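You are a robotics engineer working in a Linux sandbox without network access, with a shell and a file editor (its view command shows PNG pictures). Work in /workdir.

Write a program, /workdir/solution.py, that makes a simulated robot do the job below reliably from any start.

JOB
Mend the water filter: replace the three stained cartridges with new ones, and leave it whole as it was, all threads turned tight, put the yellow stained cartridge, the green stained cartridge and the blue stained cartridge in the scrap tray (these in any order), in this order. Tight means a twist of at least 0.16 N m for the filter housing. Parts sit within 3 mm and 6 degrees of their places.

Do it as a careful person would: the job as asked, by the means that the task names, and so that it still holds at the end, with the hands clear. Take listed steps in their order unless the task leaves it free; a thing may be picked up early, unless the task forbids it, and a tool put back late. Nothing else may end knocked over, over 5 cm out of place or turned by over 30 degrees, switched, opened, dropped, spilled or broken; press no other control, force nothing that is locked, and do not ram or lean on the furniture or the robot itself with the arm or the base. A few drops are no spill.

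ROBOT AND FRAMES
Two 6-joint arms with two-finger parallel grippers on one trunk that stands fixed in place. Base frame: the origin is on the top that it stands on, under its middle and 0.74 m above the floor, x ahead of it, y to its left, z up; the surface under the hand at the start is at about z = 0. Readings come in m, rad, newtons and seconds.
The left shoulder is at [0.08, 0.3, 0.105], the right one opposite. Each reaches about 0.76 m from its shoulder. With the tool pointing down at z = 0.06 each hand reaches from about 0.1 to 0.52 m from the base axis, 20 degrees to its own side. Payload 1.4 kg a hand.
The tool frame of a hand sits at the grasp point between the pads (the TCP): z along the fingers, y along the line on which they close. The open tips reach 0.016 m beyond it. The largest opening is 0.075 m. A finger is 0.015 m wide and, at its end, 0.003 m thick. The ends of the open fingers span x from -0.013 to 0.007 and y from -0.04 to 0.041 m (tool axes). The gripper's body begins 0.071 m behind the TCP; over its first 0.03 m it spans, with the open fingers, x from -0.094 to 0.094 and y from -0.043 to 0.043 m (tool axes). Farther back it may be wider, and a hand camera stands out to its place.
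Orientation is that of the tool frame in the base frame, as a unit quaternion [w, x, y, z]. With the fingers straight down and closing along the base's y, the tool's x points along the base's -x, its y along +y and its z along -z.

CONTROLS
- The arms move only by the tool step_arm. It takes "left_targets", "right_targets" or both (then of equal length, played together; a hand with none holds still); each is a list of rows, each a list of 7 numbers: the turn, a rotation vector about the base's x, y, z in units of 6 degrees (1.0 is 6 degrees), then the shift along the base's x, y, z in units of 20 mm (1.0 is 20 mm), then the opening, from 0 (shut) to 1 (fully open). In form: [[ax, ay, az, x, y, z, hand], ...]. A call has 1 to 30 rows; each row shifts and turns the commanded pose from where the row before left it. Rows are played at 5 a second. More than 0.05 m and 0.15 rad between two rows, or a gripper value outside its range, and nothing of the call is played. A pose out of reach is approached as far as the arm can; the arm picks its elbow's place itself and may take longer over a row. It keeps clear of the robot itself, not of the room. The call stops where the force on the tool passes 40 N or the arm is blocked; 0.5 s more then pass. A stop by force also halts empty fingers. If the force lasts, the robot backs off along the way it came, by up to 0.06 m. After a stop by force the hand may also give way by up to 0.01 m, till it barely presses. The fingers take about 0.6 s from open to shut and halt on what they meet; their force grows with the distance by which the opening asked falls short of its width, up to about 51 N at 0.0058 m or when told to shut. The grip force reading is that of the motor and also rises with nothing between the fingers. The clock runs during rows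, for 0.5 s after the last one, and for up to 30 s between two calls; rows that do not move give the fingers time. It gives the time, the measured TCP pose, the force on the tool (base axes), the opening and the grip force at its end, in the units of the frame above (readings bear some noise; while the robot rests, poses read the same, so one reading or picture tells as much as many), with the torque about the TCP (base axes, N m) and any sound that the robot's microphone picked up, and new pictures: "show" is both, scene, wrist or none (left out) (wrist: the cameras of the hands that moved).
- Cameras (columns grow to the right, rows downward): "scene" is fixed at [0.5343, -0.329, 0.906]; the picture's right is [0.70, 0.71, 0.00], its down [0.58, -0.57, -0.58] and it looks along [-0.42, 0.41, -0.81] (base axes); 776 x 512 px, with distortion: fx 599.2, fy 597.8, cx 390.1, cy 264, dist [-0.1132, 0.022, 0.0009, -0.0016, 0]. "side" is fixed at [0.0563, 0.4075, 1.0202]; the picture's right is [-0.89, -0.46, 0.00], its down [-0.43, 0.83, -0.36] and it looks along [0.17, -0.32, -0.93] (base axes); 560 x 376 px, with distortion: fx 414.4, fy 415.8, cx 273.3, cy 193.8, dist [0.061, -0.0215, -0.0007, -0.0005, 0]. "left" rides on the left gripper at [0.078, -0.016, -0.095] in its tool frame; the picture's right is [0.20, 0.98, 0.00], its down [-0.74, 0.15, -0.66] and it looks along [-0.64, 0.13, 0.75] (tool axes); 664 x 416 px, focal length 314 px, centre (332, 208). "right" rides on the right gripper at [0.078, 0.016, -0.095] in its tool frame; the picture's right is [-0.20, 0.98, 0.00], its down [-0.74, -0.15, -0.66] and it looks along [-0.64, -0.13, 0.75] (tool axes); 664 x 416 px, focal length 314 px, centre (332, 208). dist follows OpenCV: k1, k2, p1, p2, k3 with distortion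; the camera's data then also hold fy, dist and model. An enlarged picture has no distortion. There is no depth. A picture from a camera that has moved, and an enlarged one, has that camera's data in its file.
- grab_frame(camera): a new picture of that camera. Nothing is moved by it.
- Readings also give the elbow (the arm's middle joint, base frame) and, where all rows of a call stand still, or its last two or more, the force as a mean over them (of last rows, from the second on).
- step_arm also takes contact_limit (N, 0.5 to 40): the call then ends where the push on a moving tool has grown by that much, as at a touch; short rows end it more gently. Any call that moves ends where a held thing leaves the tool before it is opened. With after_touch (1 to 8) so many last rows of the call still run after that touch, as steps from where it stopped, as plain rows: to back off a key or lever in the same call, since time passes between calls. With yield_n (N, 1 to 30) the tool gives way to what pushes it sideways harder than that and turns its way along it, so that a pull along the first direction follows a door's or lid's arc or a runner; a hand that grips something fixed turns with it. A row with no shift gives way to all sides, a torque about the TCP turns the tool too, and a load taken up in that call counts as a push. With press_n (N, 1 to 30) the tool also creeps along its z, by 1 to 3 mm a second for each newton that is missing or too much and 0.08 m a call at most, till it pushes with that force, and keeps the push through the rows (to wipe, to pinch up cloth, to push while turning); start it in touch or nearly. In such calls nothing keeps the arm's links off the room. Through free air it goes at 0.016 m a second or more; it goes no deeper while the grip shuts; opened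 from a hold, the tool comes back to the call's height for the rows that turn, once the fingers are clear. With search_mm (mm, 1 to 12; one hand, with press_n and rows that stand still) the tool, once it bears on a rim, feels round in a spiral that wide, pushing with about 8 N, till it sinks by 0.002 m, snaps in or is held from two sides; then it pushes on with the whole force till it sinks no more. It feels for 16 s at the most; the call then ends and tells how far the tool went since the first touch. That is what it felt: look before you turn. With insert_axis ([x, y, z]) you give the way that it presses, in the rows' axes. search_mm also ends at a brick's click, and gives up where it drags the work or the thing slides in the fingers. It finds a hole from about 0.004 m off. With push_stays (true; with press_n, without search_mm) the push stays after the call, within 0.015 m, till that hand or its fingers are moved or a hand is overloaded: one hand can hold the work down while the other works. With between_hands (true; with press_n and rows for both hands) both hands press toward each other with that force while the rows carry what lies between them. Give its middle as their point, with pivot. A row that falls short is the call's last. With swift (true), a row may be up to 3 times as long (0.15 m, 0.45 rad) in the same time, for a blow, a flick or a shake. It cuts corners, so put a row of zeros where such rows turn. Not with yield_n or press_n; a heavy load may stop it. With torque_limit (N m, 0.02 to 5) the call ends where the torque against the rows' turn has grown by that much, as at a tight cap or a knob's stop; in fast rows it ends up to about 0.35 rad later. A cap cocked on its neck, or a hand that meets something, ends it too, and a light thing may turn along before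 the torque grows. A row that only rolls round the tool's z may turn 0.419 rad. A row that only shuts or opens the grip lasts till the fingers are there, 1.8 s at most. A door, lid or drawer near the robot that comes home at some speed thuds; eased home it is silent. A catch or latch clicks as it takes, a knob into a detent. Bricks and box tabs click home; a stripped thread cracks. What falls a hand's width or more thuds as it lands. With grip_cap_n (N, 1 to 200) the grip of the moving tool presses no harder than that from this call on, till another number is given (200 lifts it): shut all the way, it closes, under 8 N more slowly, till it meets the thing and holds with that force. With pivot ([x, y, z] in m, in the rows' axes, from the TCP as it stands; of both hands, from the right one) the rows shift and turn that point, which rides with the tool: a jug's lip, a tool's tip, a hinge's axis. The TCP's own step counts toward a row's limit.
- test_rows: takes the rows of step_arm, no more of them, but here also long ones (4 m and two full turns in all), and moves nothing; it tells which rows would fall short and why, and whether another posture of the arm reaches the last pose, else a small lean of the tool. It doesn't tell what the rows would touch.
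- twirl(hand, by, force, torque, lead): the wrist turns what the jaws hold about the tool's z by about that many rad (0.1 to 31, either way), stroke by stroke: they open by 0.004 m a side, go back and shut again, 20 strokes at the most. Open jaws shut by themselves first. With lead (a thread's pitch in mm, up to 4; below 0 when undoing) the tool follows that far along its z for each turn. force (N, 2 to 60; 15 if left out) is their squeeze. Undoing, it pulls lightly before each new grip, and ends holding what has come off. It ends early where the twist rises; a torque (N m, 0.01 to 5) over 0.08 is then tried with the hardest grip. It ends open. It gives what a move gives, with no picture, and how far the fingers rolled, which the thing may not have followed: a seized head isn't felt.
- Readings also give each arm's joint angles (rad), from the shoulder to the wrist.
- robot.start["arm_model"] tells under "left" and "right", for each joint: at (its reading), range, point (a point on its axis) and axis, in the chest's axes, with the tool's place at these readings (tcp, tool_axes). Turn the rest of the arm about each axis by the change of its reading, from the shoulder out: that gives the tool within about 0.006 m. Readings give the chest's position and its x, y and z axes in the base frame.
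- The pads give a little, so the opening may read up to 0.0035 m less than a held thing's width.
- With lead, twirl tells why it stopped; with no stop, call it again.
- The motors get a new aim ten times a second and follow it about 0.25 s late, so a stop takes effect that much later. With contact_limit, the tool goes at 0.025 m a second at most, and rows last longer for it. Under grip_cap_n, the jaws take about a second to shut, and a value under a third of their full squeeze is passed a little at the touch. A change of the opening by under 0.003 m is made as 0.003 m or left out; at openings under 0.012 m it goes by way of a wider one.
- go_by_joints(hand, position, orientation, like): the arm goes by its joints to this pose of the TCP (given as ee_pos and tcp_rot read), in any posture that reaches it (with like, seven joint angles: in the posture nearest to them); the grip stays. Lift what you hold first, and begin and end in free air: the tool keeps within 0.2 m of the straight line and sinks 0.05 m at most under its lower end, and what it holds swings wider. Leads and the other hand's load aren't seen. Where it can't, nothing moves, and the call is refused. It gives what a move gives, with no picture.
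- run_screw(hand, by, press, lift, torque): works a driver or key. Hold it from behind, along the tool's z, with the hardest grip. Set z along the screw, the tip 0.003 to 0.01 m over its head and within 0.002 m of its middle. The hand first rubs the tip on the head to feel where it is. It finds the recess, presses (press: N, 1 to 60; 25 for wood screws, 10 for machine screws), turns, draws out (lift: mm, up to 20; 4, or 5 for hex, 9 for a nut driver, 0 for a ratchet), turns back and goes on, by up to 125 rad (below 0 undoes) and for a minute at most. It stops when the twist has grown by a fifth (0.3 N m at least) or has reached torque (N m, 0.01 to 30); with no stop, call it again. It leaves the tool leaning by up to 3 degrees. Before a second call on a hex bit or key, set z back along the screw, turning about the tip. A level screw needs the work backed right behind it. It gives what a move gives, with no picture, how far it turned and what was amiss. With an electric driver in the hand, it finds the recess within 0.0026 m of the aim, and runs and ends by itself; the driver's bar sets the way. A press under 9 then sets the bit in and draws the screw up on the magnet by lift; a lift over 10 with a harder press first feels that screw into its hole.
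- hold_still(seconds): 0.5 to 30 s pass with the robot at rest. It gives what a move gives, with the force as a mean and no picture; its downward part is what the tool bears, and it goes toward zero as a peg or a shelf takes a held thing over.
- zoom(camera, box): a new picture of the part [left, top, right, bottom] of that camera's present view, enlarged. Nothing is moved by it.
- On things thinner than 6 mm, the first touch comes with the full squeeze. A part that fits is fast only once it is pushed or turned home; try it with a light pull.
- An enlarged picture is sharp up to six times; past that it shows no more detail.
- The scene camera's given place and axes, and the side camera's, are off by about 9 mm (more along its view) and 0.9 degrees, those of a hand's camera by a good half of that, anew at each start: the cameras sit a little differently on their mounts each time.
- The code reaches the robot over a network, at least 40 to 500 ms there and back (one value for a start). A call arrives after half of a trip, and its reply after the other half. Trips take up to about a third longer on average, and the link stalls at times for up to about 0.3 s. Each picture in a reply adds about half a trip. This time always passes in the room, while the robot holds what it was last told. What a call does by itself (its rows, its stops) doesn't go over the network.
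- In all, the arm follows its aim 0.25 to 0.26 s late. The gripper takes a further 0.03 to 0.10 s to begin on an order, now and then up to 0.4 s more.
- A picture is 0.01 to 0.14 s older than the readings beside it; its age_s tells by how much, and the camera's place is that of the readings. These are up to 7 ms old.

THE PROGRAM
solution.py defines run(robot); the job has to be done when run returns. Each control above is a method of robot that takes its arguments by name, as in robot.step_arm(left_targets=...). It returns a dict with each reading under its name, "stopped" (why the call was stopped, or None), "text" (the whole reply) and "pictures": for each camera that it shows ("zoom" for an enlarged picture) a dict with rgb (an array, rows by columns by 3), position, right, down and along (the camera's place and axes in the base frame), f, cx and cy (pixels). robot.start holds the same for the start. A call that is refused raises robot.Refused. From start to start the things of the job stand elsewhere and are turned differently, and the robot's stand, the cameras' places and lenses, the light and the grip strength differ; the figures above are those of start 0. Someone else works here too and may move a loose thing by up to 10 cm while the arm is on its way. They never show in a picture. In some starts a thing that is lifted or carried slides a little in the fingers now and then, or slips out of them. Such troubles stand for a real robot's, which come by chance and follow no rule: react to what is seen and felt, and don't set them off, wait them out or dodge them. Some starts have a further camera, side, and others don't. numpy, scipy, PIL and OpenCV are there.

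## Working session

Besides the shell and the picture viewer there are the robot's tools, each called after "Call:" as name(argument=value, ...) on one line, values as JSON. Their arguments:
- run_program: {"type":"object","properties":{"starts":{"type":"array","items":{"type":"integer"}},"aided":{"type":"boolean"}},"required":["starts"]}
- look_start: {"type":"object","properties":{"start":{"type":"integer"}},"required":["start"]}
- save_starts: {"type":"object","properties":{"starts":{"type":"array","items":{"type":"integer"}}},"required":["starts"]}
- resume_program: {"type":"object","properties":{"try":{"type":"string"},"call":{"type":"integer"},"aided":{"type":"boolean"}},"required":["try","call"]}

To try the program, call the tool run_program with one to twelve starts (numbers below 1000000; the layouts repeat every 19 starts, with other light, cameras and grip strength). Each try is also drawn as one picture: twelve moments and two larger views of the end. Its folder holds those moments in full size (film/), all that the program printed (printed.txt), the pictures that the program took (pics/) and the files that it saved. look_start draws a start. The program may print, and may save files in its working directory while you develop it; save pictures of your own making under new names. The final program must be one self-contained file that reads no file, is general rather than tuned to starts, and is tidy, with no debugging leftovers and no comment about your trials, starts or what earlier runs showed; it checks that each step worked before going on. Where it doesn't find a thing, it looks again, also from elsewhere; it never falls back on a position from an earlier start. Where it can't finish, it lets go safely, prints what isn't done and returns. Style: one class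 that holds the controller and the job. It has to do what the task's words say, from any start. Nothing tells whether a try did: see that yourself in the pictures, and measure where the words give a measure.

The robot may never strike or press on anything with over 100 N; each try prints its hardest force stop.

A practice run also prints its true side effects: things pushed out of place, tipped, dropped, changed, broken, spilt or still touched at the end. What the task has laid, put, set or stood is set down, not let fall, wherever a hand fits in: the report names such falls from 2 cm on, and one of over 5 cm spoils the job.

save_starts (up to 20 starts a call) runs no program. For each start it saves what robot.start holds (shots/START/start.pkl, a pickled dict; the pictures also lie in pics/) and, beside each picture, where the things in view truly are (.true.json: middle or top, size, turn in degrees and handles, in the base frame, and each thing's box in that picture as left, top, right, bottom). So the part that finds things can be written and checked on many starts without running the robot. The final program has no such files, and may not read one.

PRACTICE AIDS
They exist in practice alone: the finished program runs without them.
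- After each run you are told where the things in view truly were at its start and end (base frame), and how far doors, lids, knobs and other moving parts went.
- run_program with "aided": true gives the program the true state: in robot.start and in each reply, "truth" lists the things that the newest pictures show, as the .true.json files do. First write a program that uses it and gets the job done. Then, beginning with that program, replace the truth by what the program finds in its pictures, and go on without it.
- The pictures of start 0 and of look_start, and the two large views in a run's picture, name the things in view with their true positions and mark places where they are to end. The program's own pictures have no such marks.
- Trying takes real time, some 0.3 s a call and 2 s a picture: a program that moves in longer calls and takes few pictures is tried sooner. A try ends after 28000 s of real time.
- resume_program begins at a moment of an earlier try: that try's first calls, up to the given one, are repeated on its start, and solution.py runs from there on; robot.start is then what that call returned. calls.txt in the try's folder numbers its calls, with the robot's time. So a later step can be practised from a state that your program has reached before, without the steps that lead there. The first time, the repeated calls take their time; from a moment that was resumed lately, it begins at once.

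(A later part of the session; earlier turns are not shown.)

Call:
run_program(starts=[233,234,235,236,237,238,239,240,241,242,243,244])

```text
start 233: the program ran to its end; ended at 1650 s after 738 calls; force stops 0; side effects: none; picture: runs/060_start233/film.png
truly, at the start (base frame, m): filter cartridge middle [0.301, -0.309, 0.048], turned 45.0 degrees; filter cartridge middle [0.19, -0.178, 0.048], turned -60.0 degrees; filter cartridge middle [0.165, 0.015, 0.048], turned 107.0 degrees; filter housing middle [0.395, 0.187, 0.093], turned -90.0 degrees; filter housing middle [0.395, 0.092, 0.093], turned -90.0 degrees; filter housing middle [0.395, -0.003, 0.093], turned -90.0 degrees; stained cartridge middle [0.395, 0.187, 0.082], turned -90.0 degrees; stained cartridge middle [0.395, 0.092, 0.082], turned -90.0 degrees; stained cartridge middle [0.395, -0.003, 0.082], turned -90.0 degrees; filter scrap top [0.345, 0.365, 0.004], turned -90.0 degrees; scrap tray middle [0.345, 0.365, 0.02], turned -90.0 degrees; leaflet middle [0.593, 0.321, 0.133], turned -86.0 degrees; filter base middle [0.395, 0.065, 0.085], turned -90.0 degrees; limiter ring middle [0.255, -0.485, 0.005], turned -90.0 degrees; swivel spout middle [0.395, -0.563, 0.052], turned 0.0 degrees; spout rest middle [0.395, -0.563, 0.023], turned 0.0 degrees
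truly, at the end (base frame, m): filter cartridge middle [0.394, 0.187, 0.082], turned 98.0 degrees; filter cartridge middle [0.395, 0.092, 0.082], turned 60.0 degrees; filter cartridge middle [0.394, -0.003, 0.082], turned 122.0 degrees; filter housing middle [0.395, 0.187, 0.093], turned 125.0 degrees; filter housing middle [0.395, 0.092, 0.093], turned 138.0 degrees; filter housing middle [0.395, -0.003, 0.093], turned 77.0 degrees; stained cartridge middle [0.328, 0.33, 0.052], turned -73.0 degrees; stained cartridge middle [0.386, 0.403, 0.052], turned -20.0 degrees; stained cartridge middle [0.293, 0.401, 0.052], turned 46.0 degrees; filter scrap top [0.345, 0.365, 0.004], turned -90.0 degrees; glide ring middle [0.255, -0.575, 0.004], turned -90.0 degrees; foot ring middle [0.255, -0.675, 0.006], turned -90.0 degrees; swivel spout middle [0.395, -0.563, 0.052], turned 0.0 degrees; scrap tray middle [0.345, 0.365, 0.02], turned -90.0 degrees; spout rest middle [0.395, -0.563, 0.023], turned 0.0 degrees
The job is done.

start 234: the program ran to its end; ended at 1646 s after 730 calls; force stops 0; side effects: none; picture: runs/060_start234/film.png
truly, at the start (base frame, m): filter cartridge middle [0.252, -0.287, 0.048], turned 8.0 degrees; filter cartridge middle [0.236, 0.038, 0.048], turned -170.0 degrees; filter cartridge middle [0.234, -0.103, 0.048], turned -11.0 degrees; filter housing middle [0.395, 0.187, 0.093], turned -90.0 degrees; filter housing middle [0.395, 0.092, 0.093], turned -90.0 degrees; filter housing middle [0.395, -0.003, 0.093], turned -90.0 degrees; stained cartridge middle [0.395, 0.187, 0.082], turned -90.0 degrees; stained cartridge middle [0.395, 0.092, 0.082], turned -90.0 degrees; stained cartridge middle [0.395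, -0.003, 0.082], turned -90.0 degrees; filter scrap top [0.345, 0.365, 0.004], turned -90.0 degrees; scrap tray middle [0.345, 0.365, 0.02], turned -90.0 degrees; leaflet middle [0.588, 0.302, 0.133], turned -89.0 degrees; filter base middle [0.395, 0.065, 0.085], turned -90.0 degrees; swivel spout middle [0.395, -0.563, 0.052], turned 0.0 degrees; spout rest middle [0.395, -0.563, 0.023], turned 0.0 degrees
truly, at the end (base frame, m): filter cartridge middle [0.395, 0.187, 0.082], turned 63.0 degrees; filter cartridge middle [0.394, 0.092, 0.082], turned -171.0 degrees; filter cartridge middle [0.394, -0.003, 0.082], turned -34.0 degrees; filter housing middle [0.395, 0.187, 0.093], turned 131.0 degrees; filter housing middle [0.395, 0.092, 0.093], turned 140.0 degrees; filter housing middle [0.395, -0.003, 0.093], turned 79.0 degrees; stained cartridge middle [0.294, 0.329, 0.052], turned -26.0 degrees; stained cartridge middle [0.384, 0.405, 0.052], turned -9.0 degrees; stained cartridge middle [0.299, 0.406, 0.052], turned -12.0 degrees; filter scrap top [0.345, 0.365, 0.004], turned -90.0 degrees; limiter ring middle [0.255, -0.485, 0.005], turned -90.0 degrees; glide ring middle [0.255, -0.575, 0.004], turned -90.0 degrees; foot ring middle [0.255, -0.675, 0.006], turned -90.0 degrees; swivel spout middle [0.395, -0.563, 0.052], turned 0.0 degrees; spout rest middle [0.395, -0.563, 0.023], turned 0.0 degrees; scrap tray middle [0.345, 0.365, 0.02], turned -90.0 degrees
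The job is done.

start 235: the program ran to its end; ended at 1696 s after 781 calls; force stops 0; side effects: none; picture: runs/060_start235/film.png
truly, at the start (base frame, m): filter cartridge middle [0.286, 0.055, 0.048], turned 136.0 degrees; filter cartridge middle [0.351, -0.257, 0.048], turned -168.0 degrees; filter cartridge middle [0.109, -0.155, 0.048], turned -135.0 degrees; filter housing middle [0.395, 0.287, 0.093], turned -90.0 degrees; filter housing middle [0.395, 0.192, 0.093], turned -90.0 degrees; filter housing middle [0.395, 0.097, 0.093], turned -90.0 degrees; stained cartridge middle [0.395, 0.287, 0.082], turned -90.0 degrees; stained cartridge middle [0.395, 0.192, 0.082], turned -90.0 degrees; stained cartridge middle [0.395, 0.097, 0.082], turned -90.0 degrees; filter scrap top [0.345, 0.465, 0.004], turned -90.0 degrees; filter base middle [0.395, 0.165, 0.085], turned -90.0 degrees; swivel spout middle [0.395, -0.463, 0.052], turned 0.0 degrees; scrap tray middle [0.345, 0.465, 0.02], turned -90.0 degrees; limiter ring middle [0.255, -0.385, 0.005], turned -90.0 degrees; spout rest middle [0.395, -0.463, 0.023], turned 0.0 degrees; glide ring middle [0.255, -0.475, 0.004], turned -90.0 degrees
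truly, at the end (base frame, m): filter cartridge middle [0.394, 0.287, 0.082], turned 121.0 degrees; filter cartridge middle [0.394, 0.192, 0.082], turned -103.0 degrees; filter cartridge middle [0.394, 0.097, 0.082], turned -34.0 degrees; filter housing middle [0.395, 0.287, 0.093], turned 164.0 degrees; filter housing middle [0.395, 0.192, 0.093], turned 120.0 degrees; filter housing middle [0.395, 0.097, 0.093], turned 101.0 degrees; stained cartridge middle [0.296, 0.429, 0.052], turned -2.0 degrees; stained cartridge middle [0.379, 0.505, 0.052], turned -22.0 degrees; stained cartridge middle [0.296, 0.508, 0.052], turned 29.0 degrees; filter scrap top [0.345, 0.465, 0.004], turned -90.0 degrees; glide ring middle [0.255, -0.475, 0.004], turned -90.0 degrees; foot ring middle [0.255, -0.575, 0.006], turned -90.0 degrees; limiter ring middle [0.255, -0.385, 0.005], turned -90.0 degrees; scrap tray middle [0.345, 0.465, 0.02], turned -90.0 degrees; swivel spout middle [0.395, -0.463, 0.052], turned 0.0 degrees; spout rest middle [0.395, -0.463, 0.023], turned 0.0 degrees
The job is done.

start 236: the program ran to its end; ended at 1569 s after 764 calls; force stops 0; side effects: none; picture: runs/060_start236/film.png
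truly, at the start (base frame, m): filter cartridge middle [0.224, -0.22, 0.048], turned -95.0 degrees; filter cartridge middle [0.191, -0.374, 0.048], turned 135.0 degrees; filter cartridge middle [0.164, -0.136, 0.048], turned 55.0 degrees; filter housing middle [0.345, 0.087, 0.093], turned -90.0 degrees; filter housing middle [0.345, -0.008, 0.093], turned -90.0 degrees; filter housing middle [0.345, -0.103, 0.093], turned -90.0 degrees; stained cartridge middle [0.345, 0.087, 0.082], turned -90.0 degrees; stained cartridge middle [0.345, -0.008, 0.082], turned -90.0 degrees; stained cartridge middle [0.345, -0.103, 0.082], turned -90.0 degrees; filter scrap top [0.295, 0.265, 0.004], turned -90.0 degrees; scrap tray middle [0.295, 0.265, 0.02], turned -90.0 degrees; leaflet middle [0.541, 0.184, 0.133], turned -96.0 degrees; filter base middle [0.345, -0.035, 0.085], turned -90.0 degrees; limiter ring middle [0.205, -0.585, 0.005], turned -90.0 degrees; swivel spout middle [0.345, -0.663, 0.052], turned 0.0 degrees; spout rest middle [0.345, -0.663, 0.023], turned 0.0 degrees
truly, at the end (base frame, m): filter cartridge middle [0.344, 0.087, 0.082], turned 5.0 degrees; filter cartridge middle [0.344, -0.008, 0.082], turned -89.0 degrees; filter cartridge middle [0.345, -0.103, 0.082], turned 59.0 degrees; filter housing middle [0.345, 0.087, 0.093], turned 116.0 degrees; filter housing middle [0.345, -0.008, 0.093], turned 109.0 degrees; filter housing middle [0.345, -0.103, 0.093], turned 115.0 degrees; stained cartridge middle [0.277, 0.235, 0.052], turned -89.0 degrees; stained cartridge middle [0.315, 0.301, 0.052], turned -10.0 degrees; stained cartridge middle [0.244, 0.299, 0.052], turned -1.0 degrees; filter scrap top [0.295, 0.265, 0.004], turned -90.0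 degrees; limiter ring middle [0.205, -0.585, 0.005], turned -90.0 degrees; glide ring middle [0.205, -0.675, 0.004], turned -90.0 degrees; swivel spout middle [0.345, -0.663, 0.052], turned 0.0 degrees; spout rest middle [0.345, -0.663, 0.023], turned 0.0 degrees; foot ring middle [0.205, -0.775, 0.006], turned -90.0 degrees; scrap tray middle [0.295, 0.265, 0.02], turned -90.0 degrees
The job is done.

start 237: the program ran to its end; ended at 1454 s after 709 calls; force stops 0; side effects: none; picture: runs/060_start237/film.png
truly, at the start (base frame, m): filter cartridge middle [0.347, -0.213, 0.048], turned -71.0 degrees; filter cartridge middle [0.202, -0.018, 0.048], turned 49.0 degrees; filter cartridge middle [0.224, -0.187, 0.048], turned -90.0 degrees; filter housing middle [0.395, 0.187, 0.093], turned -90.0 degrees; filter housing middle [0.395, 0.092, 0.093], turned -90.0 degrees; filter housing middle [0.395, -0.003, 0.093], turned -90.0 degrees; stained cartridge middle [0.395, 0.187, 0.082], turned -90.0 degrees; stained cartridge middle [0.395, 0.092, 0.082], turned -90.0 degrees; stained cartridge middle [0.395, -0.003, 0.082], turned -90.0 degrees; filter scrap top [0.345, 0.365, 0.004], turned -90.0 degrees; scrap tray middle [0.345, 0.365, 0.02], turned -90.0 degrees; leaflet middle [0.577, 0.256, 0.133], turned -92.0 degrees; filter base middle [0.395, 0.065, 0.085], turned -90.0 degrees; limiter ring middle [0.255, -0.485, 0.005], turned -90.0 degrees; swivel spout middle [0.395, -0.563, 0.052], turned 0.0 degrees; spout rest middle [0.395, -0.563, 0.023], turned 0.0 degrees
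truly, at the end (base frame, m): filter cartridge middle [0.395, 0.187, 0.082], turned -73.0 degrees; filter cartridge middle [0.394, 0.092, 0.082], turned 24.0 degrees; filter cartridge middle [0.394, -0.003, 0.082], turned -82.0 degrees; filter housing middle [0.395, 0.187, 0.093], turned 126.0 degrees; filter housing middle [0.395, 0.092, 0.093], turned 155.0 degrees; filter housing middle [0.395, -0.003, 0.093], turned 97.0 degrees; stained cartridge middle [0.332, 0.329, 0.052], turned -43.0 degrees; stained cartridge middle [0.384, 0.399, 0.052], turned -3.0 degrees; stained cartridge middle [0.294, 0.402, 0.052], turned 22.0 degrees; filter scrap top [0.345, 0.365, 0.004], turned -90.0 degrees; limiter ring middle [0.255, -0.485, 0.005], turned -90.0 degrees; glide ring middle [0.255, -0.575, 0.004], turned -90.0 degrees; foot ring middle [0.255, -0.675, 0.006], turned -90.0 degrees; swivel spout middle [0.395, -0.563, 0.052], turned 0.0 degrees; scrap tray middle [0.345, 0.365, 0.02], turned -90.0 degrees; spout rest middle [0.395, -0.563, 0.023], turned 0.0 degrees
Setback: the left hand has no room for the new blue cartridge.
Setback: the left hand has no room for the new yellow cartridge.
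The job is done.

start 238: the program ran to its end; ended at 1580 s after 774 calls; force stops 0; side effects: none; picture: runs/060_start238/film.png
truly, at the start (base frame, m): filter cartridge middle [0.21, -0.417, 0.048], turned 87.0 degrees; filter cartridge middle [0.192, -0.266, 0.048], turned 19.0 degrees; filter cartridge middle [0.214, -0.118, 0.048], turned 94.0 degrees; filter housing middle [0.345, 0.037, 0.093], turned -90.0 degrees; filter housing middle [0.345, -0.058, 0.093], turned -90.0 degrees; filter housing middle [0.346, -0.153, 0.093], turned -90.0 degrees; stained cartridge middle [0.345, 0.037, 0.082], turned -90.0 degrees; stained cartridge middle [0.346, -0.058, 0.082], turned -90.0 degrees; stained cartridge middle [0.346, -0.153, 0.082], turned -90.0 degrees; filter scrap top [0.295, 0.215, 0.004], turned -90.0 degrees; scrap tray middle [0.295, 0.215, 0.02], turned -90.0 degrees; leaflet middle [0.526, 0.168, 0.133], turned -91.0 degrees; filter base middle [0.345, -0.085, 0.085], turned -90.0 degrees; limiter ring middle [0.205, -0.635, 0.005], turned -90.0 degrees; swivel spout middle [0.345, -0.713, 0.052], turned 0.0 degrees; spout rest middle [0.345, -0.713, 0.023], turned 0.0 degrees
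truly, at the end (base frame, m): filter cartridge middle [0.344, 0.038, 0.082], turned -135.0 degrees; filter cartridge middle [0.344, -0.058, 0.082], turned 101.0 degrees; filter cartridge middle [0.344, -0.152, 0.082], turned -8.0 degrees; filter housing middle [0.344, 0.037, 0.093], turned 133.0 degrees; filter housing middle [0.344, -0.058, 0.093], turned 129.0 degrees; filter housing middle [0.344, -0.153, 0.093], turned 84.0 degrees; stained cartridge middle [0.284, 0.181, 0.052], turned -67.0 degrees; stained cartridge middle [0.355, 0.253, 0.052], turned -25.0 degrees; stained cartridge middle [0.247, 0.248, 0.052], turned 163.0 degrees; filter scrap top [0.295, 0.215, 0.004], turned -90.0 degrees; limiter ring middle [0.205, -0.635, 0.005], turned -90.0 degrees; glide ring middle [0.205, -0.725, 0.004], turned -90.0 degrees; swivel spout middle [0.345, -0.713, 0.052], turned 0.0 degrees; spout rest middle [0.345, -0.713, 0.023], turned 0.0 degrees; scrap tray middle [0.295, 0.215, 0.02], turned -90.0 degrees; foot ring middle [0.205, -0.825, 0.006], turned -90.0 degrees
The job is done.

start 239: the program ran to its end; ended at 1430 s after 691 calls; force stops 0; side effects: none; picture: runs/060_start239/film.png
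truly, at the start (base frame, m): filter cartridge middle [0.283, -0.064, 0.048], turned -170.0 degrees; filter cartridge middle [0.236, 0.07, 0.048], turned 144.0 degrees; filter cartridge middle [0.217, -0.226, 0.048], turned 37.0 degrees; filter housing middle [0.395, 0.187, 0.093], turned -90.0 degrees; filter housing middle [0.395, 0.092, 0.093], turned -90.0 degrees; filter housing middle [0.395, -0.003, 0.093], turned -90.0 degrees; stained cartridge middle [0.395, 0.187, 0.082], turned -90.0 degrees; stained cartridge middle [0.395, 0.092, 0.082], turned -90.0 degrees; stained cartridge middle [0.395, -0.003, 0.082], turned -90.0 degrees; filter scrap top [0.345, 0.365, 0.004], turned -90.0 degrees; scrap tray middle [0.345, 0.365, 0.02], turned -90.0 degrees; leaflet middle [0.606, 0.371, 0.133], turned -86.0 degrees; filter base middle [0.395, 0.065, 0.085], turned -90.0 degrees; swivel spout middle [0.395, -0.563, 0.052], turned 0.0 degrees; spout rest middle [0.395, -0.563, 0.023], turned 0.0 degrees; foot ring middle [0.255, -0.675, 0.006], turned -90.0 degrees
truly, at the end (base frame, m): filter cartridge middle [0.395, 0.187, 0.082], turned 130.0 degrees; filter cartridge middle [0.395, 0.092, 0.082], turned 129.0 degrees; filter cartridge middle [0.395, -0.003, 0.082], turned 52.0 degrees; filter housing middle [0.395, 0.187, 0.093], turned 152.0 degrees; filter housing middle [0.395, 0.092, 0.093], turned 145.0 degrees; filter housing middle [0.395, -0.003, 0.093], turned 88.0 degrees; stained cartridge middle [0.338, 0.33, 0.052], turned -58.0 degrees; stained cartridge middle [0.386, 0.403, 0.052], turned -10.0 degrees; stained cartridge middle [0.294, 0.399, 0.052], turned 0.0 degrees; filter scrap top [0.345, 0.365, 0.004], turned -90.0 degrees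; limiter ring middle [0.255, -0.485, 0.005], turned -90.0 degrees; glide ring middle [0.255, -0.575, 0.004], turned -90.0 degrees; foot ring middle [0.255, -0.675, 0.006], turned -90.0 degrees; swivel spout middle [0.395, -0.563, 0.052], turned 0.0 degrees; scrap tray middle [0.345, 0.365, 0.02], turned -90.0 degrees; spout rest middle [0.395, -0.563, 0.023], turned 0.0 degrees
The job is done.

start 240: the program ran to its end; ended at 1505 s after 702 calls; force stops 0; side effects: none; picture: runs/060_start240/film.png
truly, at the start (base frame, m): filter cartridge middle [0.144, -0.183, 0.048], turned -75.0 degrees; filter cartridge middle [0.237, 0.015, 0.048], turned 72.0 degrees; filter cartridge middle [0.161, 0.008, 0.048], turned 129.0 degrees; filter housing middle [0.345, 0.137, 0.093], turned -90.0 degrees; filter housing middle [0.345, 0.042, 0.093], turned -90.0 degrees; filter housing middle [0.345, -0.053, 0.093], turned -90.0 degrees; stained cartridge middle [0.345, 0.137, 0.082], turned -90.0 degrees; stained cartridge middle [0.345, 0.042, 0.082], turned -90.0 degrees; stained cartridge middle [0.345, -0.053, 0.082], turned -90.0 degrees; filter scrap top [0.295, 0.315, 0.004], turned -90.0 degrees; leaflet middle [0.546, 0.262, 0.133], turned -89.0 degrees; scrap tray middle [0.295, 0.315, 0.02], turned -90.0 degrees; filter base middle [0.345, 0.015, 0.085], turned -90.0 degrees; swivel spout middle [0.345, -0.613, 0.052], turned 0.0 degrees; spout rest middle [0.345, -0.613, 0.023], turned 0.0 degrees; glide ring middle [0.205, -0.625, 0.004], turned -90.0 degrees
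truly, at the end (base frame, m): filter cartridge middle [0.345, 0.137, 0.082], turned 39.0 degrees; filter cartridge middle [0.345, 0.043, 0.082], turned 61.0 degrees; filter cartridge middle [0.345, -0.052, 0.082], turned 119.0 degrees; filter housing middle [0.345, 0.137, 0.093], turned 133.0 degrees; filter housing middle [0.345, 0.042, 0.093], turned 139.0 degrees; filter housing middle [0.345, -0.053, 0.093], turned 76.0 degrees; stained cartridge middle [0.283, 0.285, 0.052], turned -8.0 degrees; stained cartridge middle [0.334, 0.352, 0.052], turned -6.0 degrees; stained cartridge middle [0.25, 0.352, 0.052], turned 14.0 degrees; filter scrap top [0.295, 0.315, 0.004], turned -90.0 degrees; glide ring middle [0.205, -0.625, 0.004], turned -90.0 degrees; swivel spout middle [0.345, -0.613, 0.052], turned 0.0 degrees; foot ring middle [0.205, -0.725, 0.006], turned -90.0 degrees; spout rest middle [0.345, -0.613, 0.023], turned 0.0 degrees; scrap tray middle [0.295, 0.315, 0.02], turned -90.0 degrees
The job is done.

start 241: the program ran to its end; ended at 1627 s after 766 calls; force stops 0; side effects: none; picture: runs/060_start241/film.png
truly, at the start (base frame, m): filter cartridge middle [0.234, -0.297, 0.048], turned -32.0 degrees; filter cartridge middle [0.172, -0.185, 0.048], turned 75.0 degrees; filter cartridge middle [0.217, 0.022, 0.048], turned 79.0 degrees; filter housing middle [0.345, 0.087, 0.093], turned -90.0 degrees; filter housing middle [0.345, -0.008, 0.093], turned -90.0 degrees; filter housing middle [0.345, -0.103, 0.093], turned -90.0 degrees; stained cartridge middle [0.345, 0.087, 0.082], turned -90.0 degrees; stained cartridge middle [0.345, -0.008, 0.082], turned -90.0 degrees; stained cartridge middle [0.345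, -0.103, 0.082], turned -90.0 degrees; filter scrap top [0.295, 0.265, 0.004], turned -90.0 degrees; scrap tray middle [0.295, 0.265, 0.02], turned -90.0 degrees; leaflet middle [0.567, 0.181, 0.133], turned -91.0 degrees; filter base middle [0.345, -0.035, 0.085], turned -90.0 degrees; limiter ring middle [0.205, -0.585, 0.005], turned -90.0 degrees
truly, at the end (base frame, m): filter cartridge middle [0.345, 0.088, 0.082], turned 68.0 degrees; filter cartridge middle [0.344, -0.008, 0.082], turned 135.0 degrees; filter cartridge middle [0.342, -0.102, 0.082], turned 100.0 degrees; filter housing middle [0.345, 0.088, 0.093], turned 117.0 degrees; filter housing middle [0.344, -0.007, 0.093], turned 138.0 degrees; filter housing middle [0.342, -0.102, 0.093], turned -23.0 degrees; stained cartridge middle [0.281, 0.231, 0.052], turned -58.0 degrees; stained cartridge middle [0.359, 0.302, 0.052], turned 14.0 degrees; stained cartridge middle [0.249, 0.3, 0.052], turned 13.0 degrees; filter scrap top [0.295, 0.265, 0.004], turned -90.0 degrees; limiter ring middle [0.205, -0.585, 0.005], turned -90.0 degrees; glide ring middle [0.205, -0.675, 0.004], turned -90.0 degrees; swivel spout middle [0.345, -0.663, 0.052], turned 0.0 degrees; spout rest middle [0.345, -0.663, 0.023], turned 0.0 degrees; scrap tray middle [0.295, 0.265, 0.02], turned -90.0 degrees; foot ring middle [0.205, -0.775, 0.006], turned -90.0 degrees
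The job is done.

start 242: the program ran to its end; ended at 1691 s after 797 calls; force stops 0; side effects: none; picture: runs/060_start242/film.png
truly, at the start (base frame, m): filter cartridge middle [0.006, -0.116, 0.048], turned 17.0 degrees; filter cartridge middle [0.109, 0.07, 0.048], turned 139.0 degrees; filter cartridge middle [0.208, 0.075, 0.048], turned -64.0 degrees; filter housing middle [0.341, 0.065, 0.093], turned -135.0 degrees; filter housing middle [0.274, -0.002, 0.093], turned -135.0 degrees; filter housing middle [0.206, -0.069, 0.093], turned -135.0 degrees; stained cartridge middle [0.341, 0.065, 0.082], turned -135.0 degrees; stained cartridge middle [0.274, -0.002, 0.082], turned -135.0 degrees; stained cartridge middle [0.206, -0.069, 0.082], turned -135.0 degrees; filter scrap top [0.431, 0.226, 0.004], turned -135.0 degrees; scrap tray middle [0.431, 0.226, 0.02], turned -135.0 degrees; filter base middle [0.255, -0.021, 0.085], turned -135.0 degrees; leaflet middle [0.583, -0.024, 0.133], turned -135.0 degrees
truly, at the end (base frame, m): filter cartridge middle [0.339, 0.064, 0.082], turned -34.0 degrees; filter cartridge middle [0.272, -0.004, 0.082], turned 57.0 degrees; filter cartridge middle [0.205, -0.071, 0.082], turned -107.0 degrees; filter housing middle [0.34, 0.064, 0.093], turned 77.0 degrees; filter housing middle [0.272, -0.003, 0.093], turned 100.0 degrees; filter housing middle [0.205, -0.07, 0.093], turned 109.0 degrees; stained cartridge middle [0.392, 0.222, 0.052], turned -38.0 degrees; stained cartridge middle [0.483, 0.231, 0.052], turned -64.0 degrees; stained cartridge middle [0.419, 0.295, 0.052], turned -156.0 degrees; filter scrap top [0.432, 0.226, 0.004], turned -135.0 degrees; swivel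 spout middle [-0.19, -0.465, 0.052], turned -45.0 degrees; spout rest middle [-0.189, -0.465, 0.023], turned -45.0 degrees
truly, parts that move: third window handle turns from 0 (shut) to 90 (open) degrees: 0 at the start, 0 to 0 on the way, 0 at the end
Setback: the right arm was stopped in row 6 (right hand): the held thing left the tool; the commanded pose is now the measured one.
Setback: the left arm was stopped in row 8 (left hand): the held thing left the tool; the commanded pose is now the measured one.
The job is done.

start 243: the program ran to its end; ended at 1609 s after 721 calls; force stops 0; side effects: none; picture: runs/060_start243/film.png
truly, at the start (base frame, m): filter cartridge middle [0.357, -0.311, 0.048], turned 134.0 degrees; filter cartridge middle [0.281, -0.319, 0.048], turned 117.0 degrees; filter cartridge middle [0.182, -0.075, 0.048], turned -156.0 degrees; filter housing middle [0.395, 0.187, 0.093], turned -90.0 degrees; filter housing middle [0.395, 0.092, 0.093], turned -90.0 degrees; filter housing middle [0.395, -0.003, 0.093], turned -90.0 degrees; stained cartridge middle [0.395, 0.187, 0.082], turned -90.0 degrees; stained cartridge middle [0.395, 0.092, 0.082], turned -90.0 degrees; stained cartridge middle [0.395, -0.003, 0.082], turned -90.0 degrees; filter scrap top [0.345, 0.365, 0.004], turned -90.0 degrees; scrap tray middle [0.345, 0.365, 0.02], turned -90.0 degrees; leaflet middle [0.596, 0.269, 0.133], turned -98.0 degrees; filter base middle [0.395, 0.065, 0.085], turned -90.0 degrees; limiter ring middle [0.255, -0.485, 0.005], turned -90.0 degrees; swivel spout middle [0.395, -0.563, 0.052], turned 0.0 degrees; spout rest middle [0.395, -0.563, 0.023], turned 0.0 degrees
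truly, at the end (base frame, m): filter cartridge middle [0.394, 0.187, 0.082], turned -122.0 degrees; filter cartridge middle [0.394, 0.092, 0.082], turned -156.0 degrees; filter cartridge middle [0.395, -0.002, 0.082], turned -106.0 degrees; filter housing middle [0.395, 0.187, 0.093], turned 146.0 degrees; filter housing middle [0.395, 0.092, 0.093], turned 140.0 degrees; filter housing middle [0.395, -0.003, 0.093], turned 88.0 degrees; stained cartridge middle [0.31, 0.332, 0.052], turned -60.0 degrees; stained cartridge middle [0.385, 0.401, 0.052], turned -14.0 degrees; stained cartridge middle [0.289, 0.405, 0.052], turned -32.0 degrees; filter scrap top [0.345, 0.365, 0.004], turned -90.0 degrees; limiter ring middle [0.255, -0.485, 0.005], turned -90.0 degrees; glide ring middle [0.255, -0.575, 0.004], turned -90.0 degrees; foot ring middle [0.255, -0.675, 0.006], turned -90.0 degrees; swivel spout middle [0.395, -0.563, 0.052], turned 0.0 degrees; scrap tray middle [0.345, 0.365, 0.02], turned -90.0 degrees; spout rest middle [0.395, -0.563, 0.023], turned 0.0 degrees
The job is done.

start 244: the program ran to its end; ended at 1570 s after 778 calls; force stops 0; side effects: none; picture: runs/060_start244/film.png
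truly, at the start (base frame, m): filter cartridge middle [0.442, -0.309, 0.048], turned 11.0 degrees; filter cartridge middle [0.279, -0.364, 0.048], turned 22.0 degrees; filter cartridge middle [0.239, -0.214, 0.048], turned 28.0 degrees; filter housing middle [0.345, 0.037, 0.093], turned -90.0 degrees; filter housing middle [0.345, -0.058, 0.093], turned -90.0 degrees; filter housing middle [0.346, -0.153, 0.093], turned -90.0 degrees; stained cartridge middle [0.345, 0.037, 0.082], turned -90.0 degrees; stained cartridge middle [0.345, -0.058, 0.082], turned -90.0 degrees; stained cartridge middle [0.345, -0.153, 0.082], turned -89.0 degrees; filter scrap top [0.295, 0.215, 0.004], turned -90.0 degrees; leaflet middle [0.557, 0.245, 0.133], turned -84.0 degrees; scrap tray middle [0.295, 0.215, 0.02], turned -90.0 degrees; filter base middle [0.345, -0.085, 0.085], turned -90.0 degrees; limiter ring middle [0.205, -0.635, 0.005], turned -90.0 degrees; swivel spout middle [0.345, -0.713, 0.052], turned 0.0 degrees; spout rest middle [0.345, -0.713, 0.023], turned 0.0 degrees
truly, at the end (base frame, m): filter cartridge middle [0.344, 0.038, 0.082], turned 75.0 degrees; filter cartridge middle [0.345, -0.058, 0.082], turned 97.0 degrees; filter cartridge middle [0.345, -0.152, 0.082], turned -11.0 degrees; filter housing middle [0.344, 0.038, 0.093], turned 108.0 degrees; filter housing middle [0.345, -0.057, 0.093], turned 113.0 degrees; filter housing middle [0.345, -0.152, 0.093], turned 78.0 degrees; stained cartridge middle [0.281, 0.181, 0.052], turned -89.0 degrees; stained cartridge middle [0.331, 0.255, 0.052], turned 8.0 degrees; stained cartridge middle [0.243, 0.251, 0.052], turned 60.0 degrees; filter scrap top [0.295, 0.215, 0.004], turned -90.0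 degrees; limiter ring middle [0.205, -0.635, 0.005], turned -90.0 degrees; glide ring middle [0.205, -0.725, 0.004], turned -90.0 degrees; swivel spout middle [0.345, -0.713, 0.052], turned 0.0 degrees; spout rest middle [0.345, -0.713, 0.023], turned 0.0 degrees; foot ring middle [0.205, -0.825, 0.006], turned -90.0 degrees; scrap tray middle [0.295, 0.215, 0.02], turned -90.0 degrees
The job is done.
```

```bash
cd /workdir; cp solution.py dev/final_054.py; cmp solution.py runs/060_start242/solution.py && echo identical; python - <<'E'
import cv2,glob,numpy as np
ims=[]
for d in sorted(glob.glob('/workdir/runs/060_start*')):
    fs=[f for f in sorted(glob.glob(d+'/film/*.png'))][-1]
    im=cv2.resize(cv2.imread(fs),(480,300),interpolation=cv2.INTER_AREA)
    cv2.putText(im,d[-3:],(5,20),0,.7,(0,0,255),2); ims.append(im)
cv2.imwrite('/tmp/ends.png',np.vstack([np.hstack(ims[i:i+3]) for i in range(0,12,3)]))
E
```

```text
identical
```

View /tmp/ends.png

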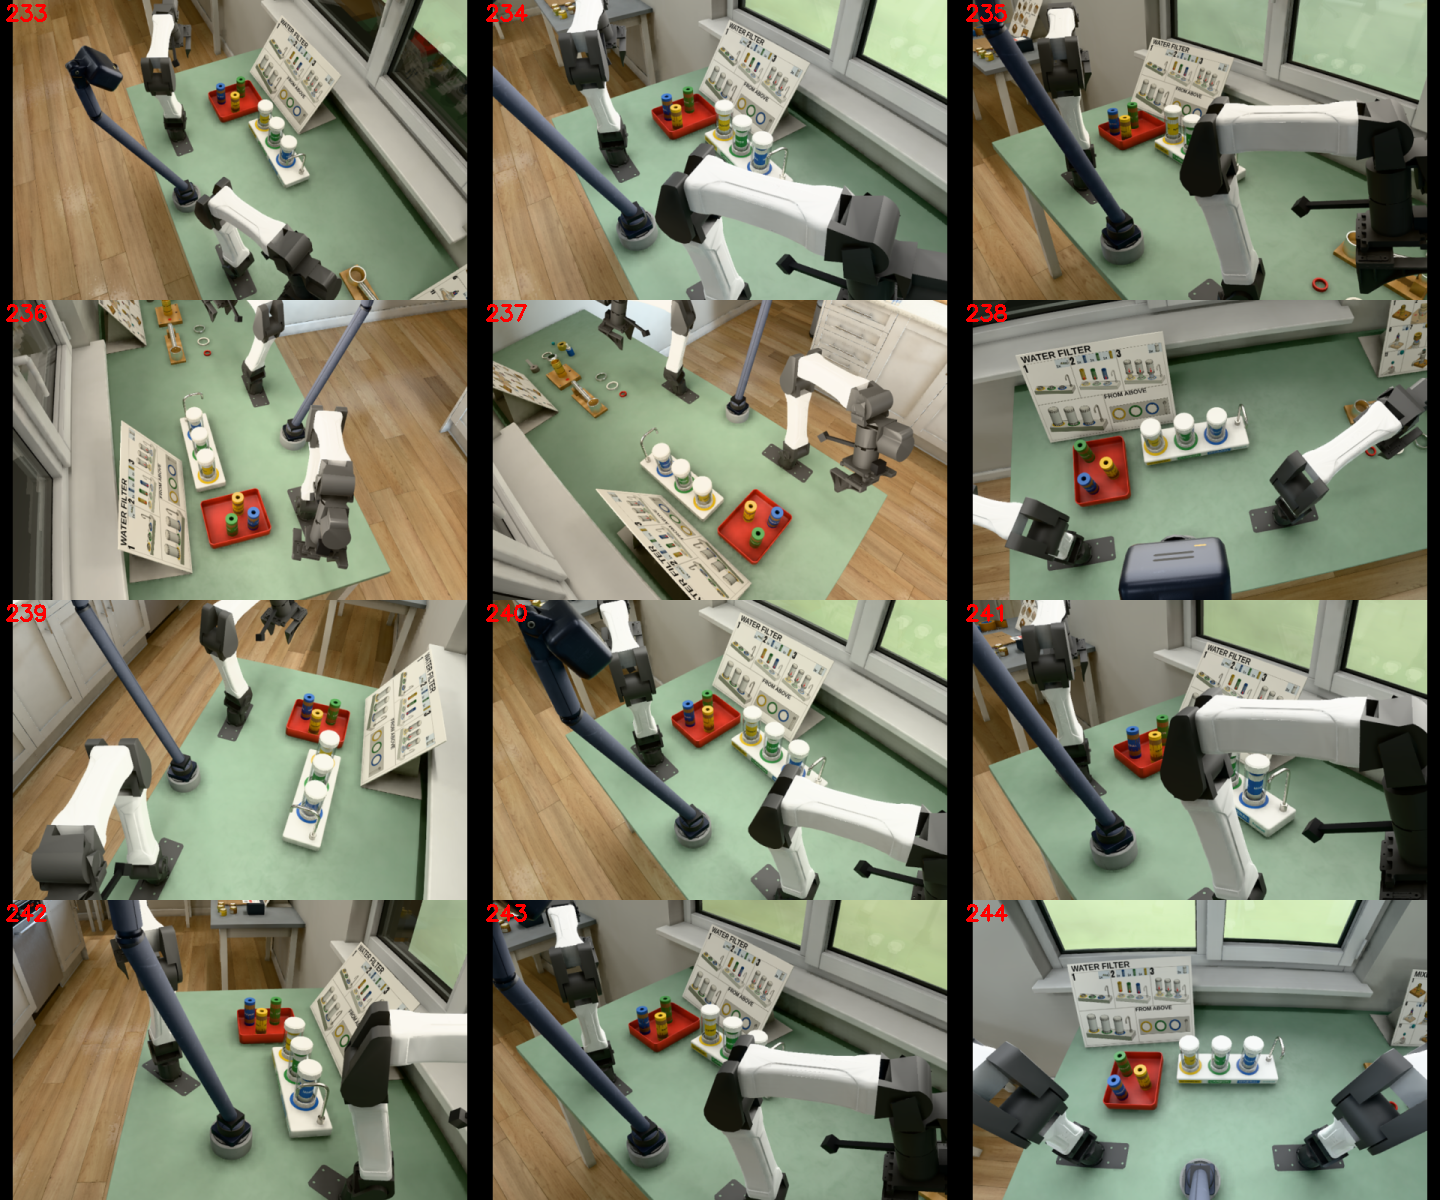

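View /workdir/runs/060_start242/film.png

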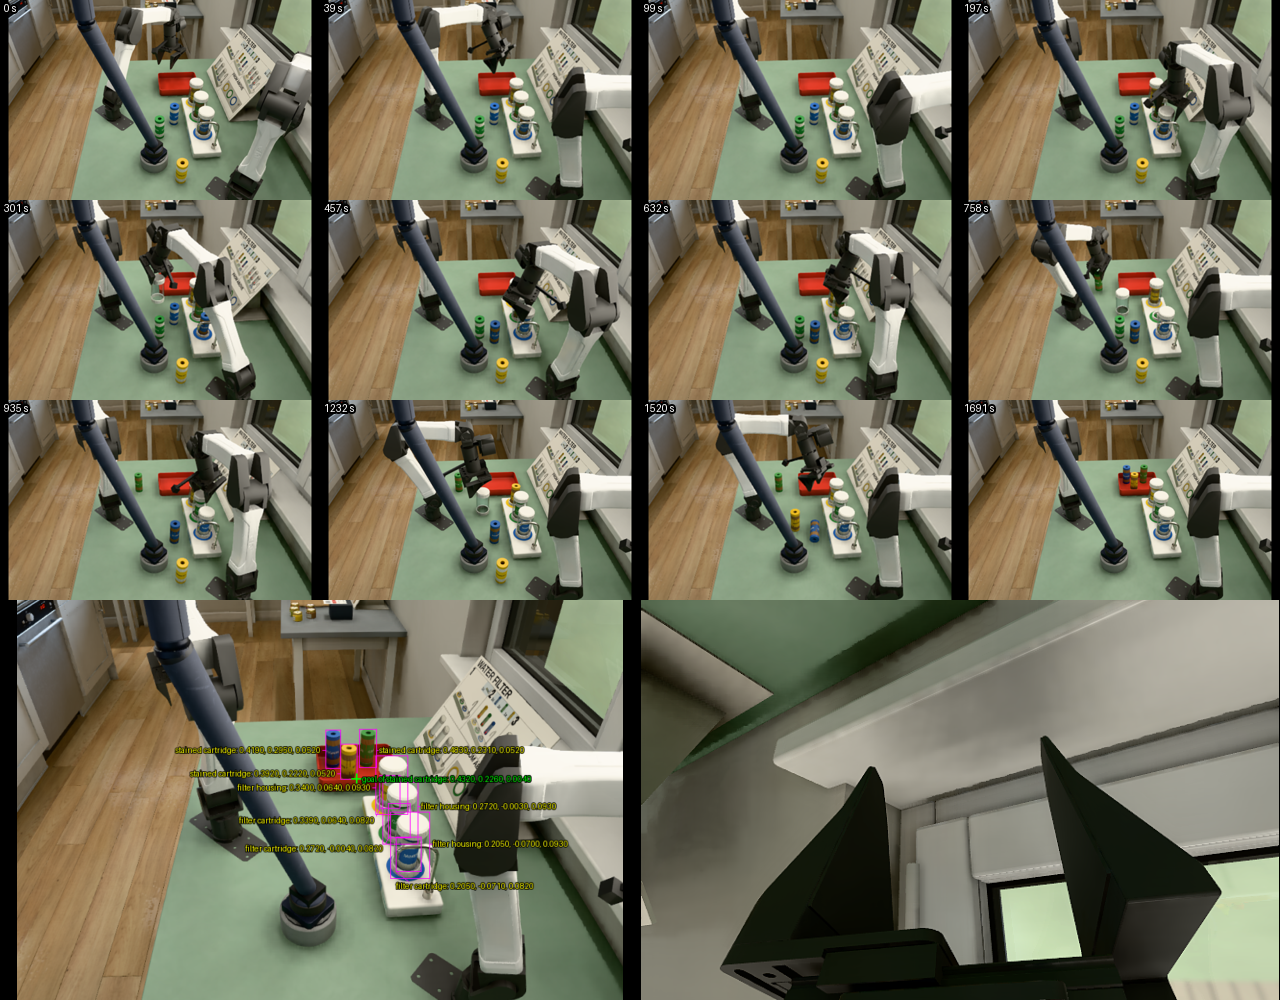

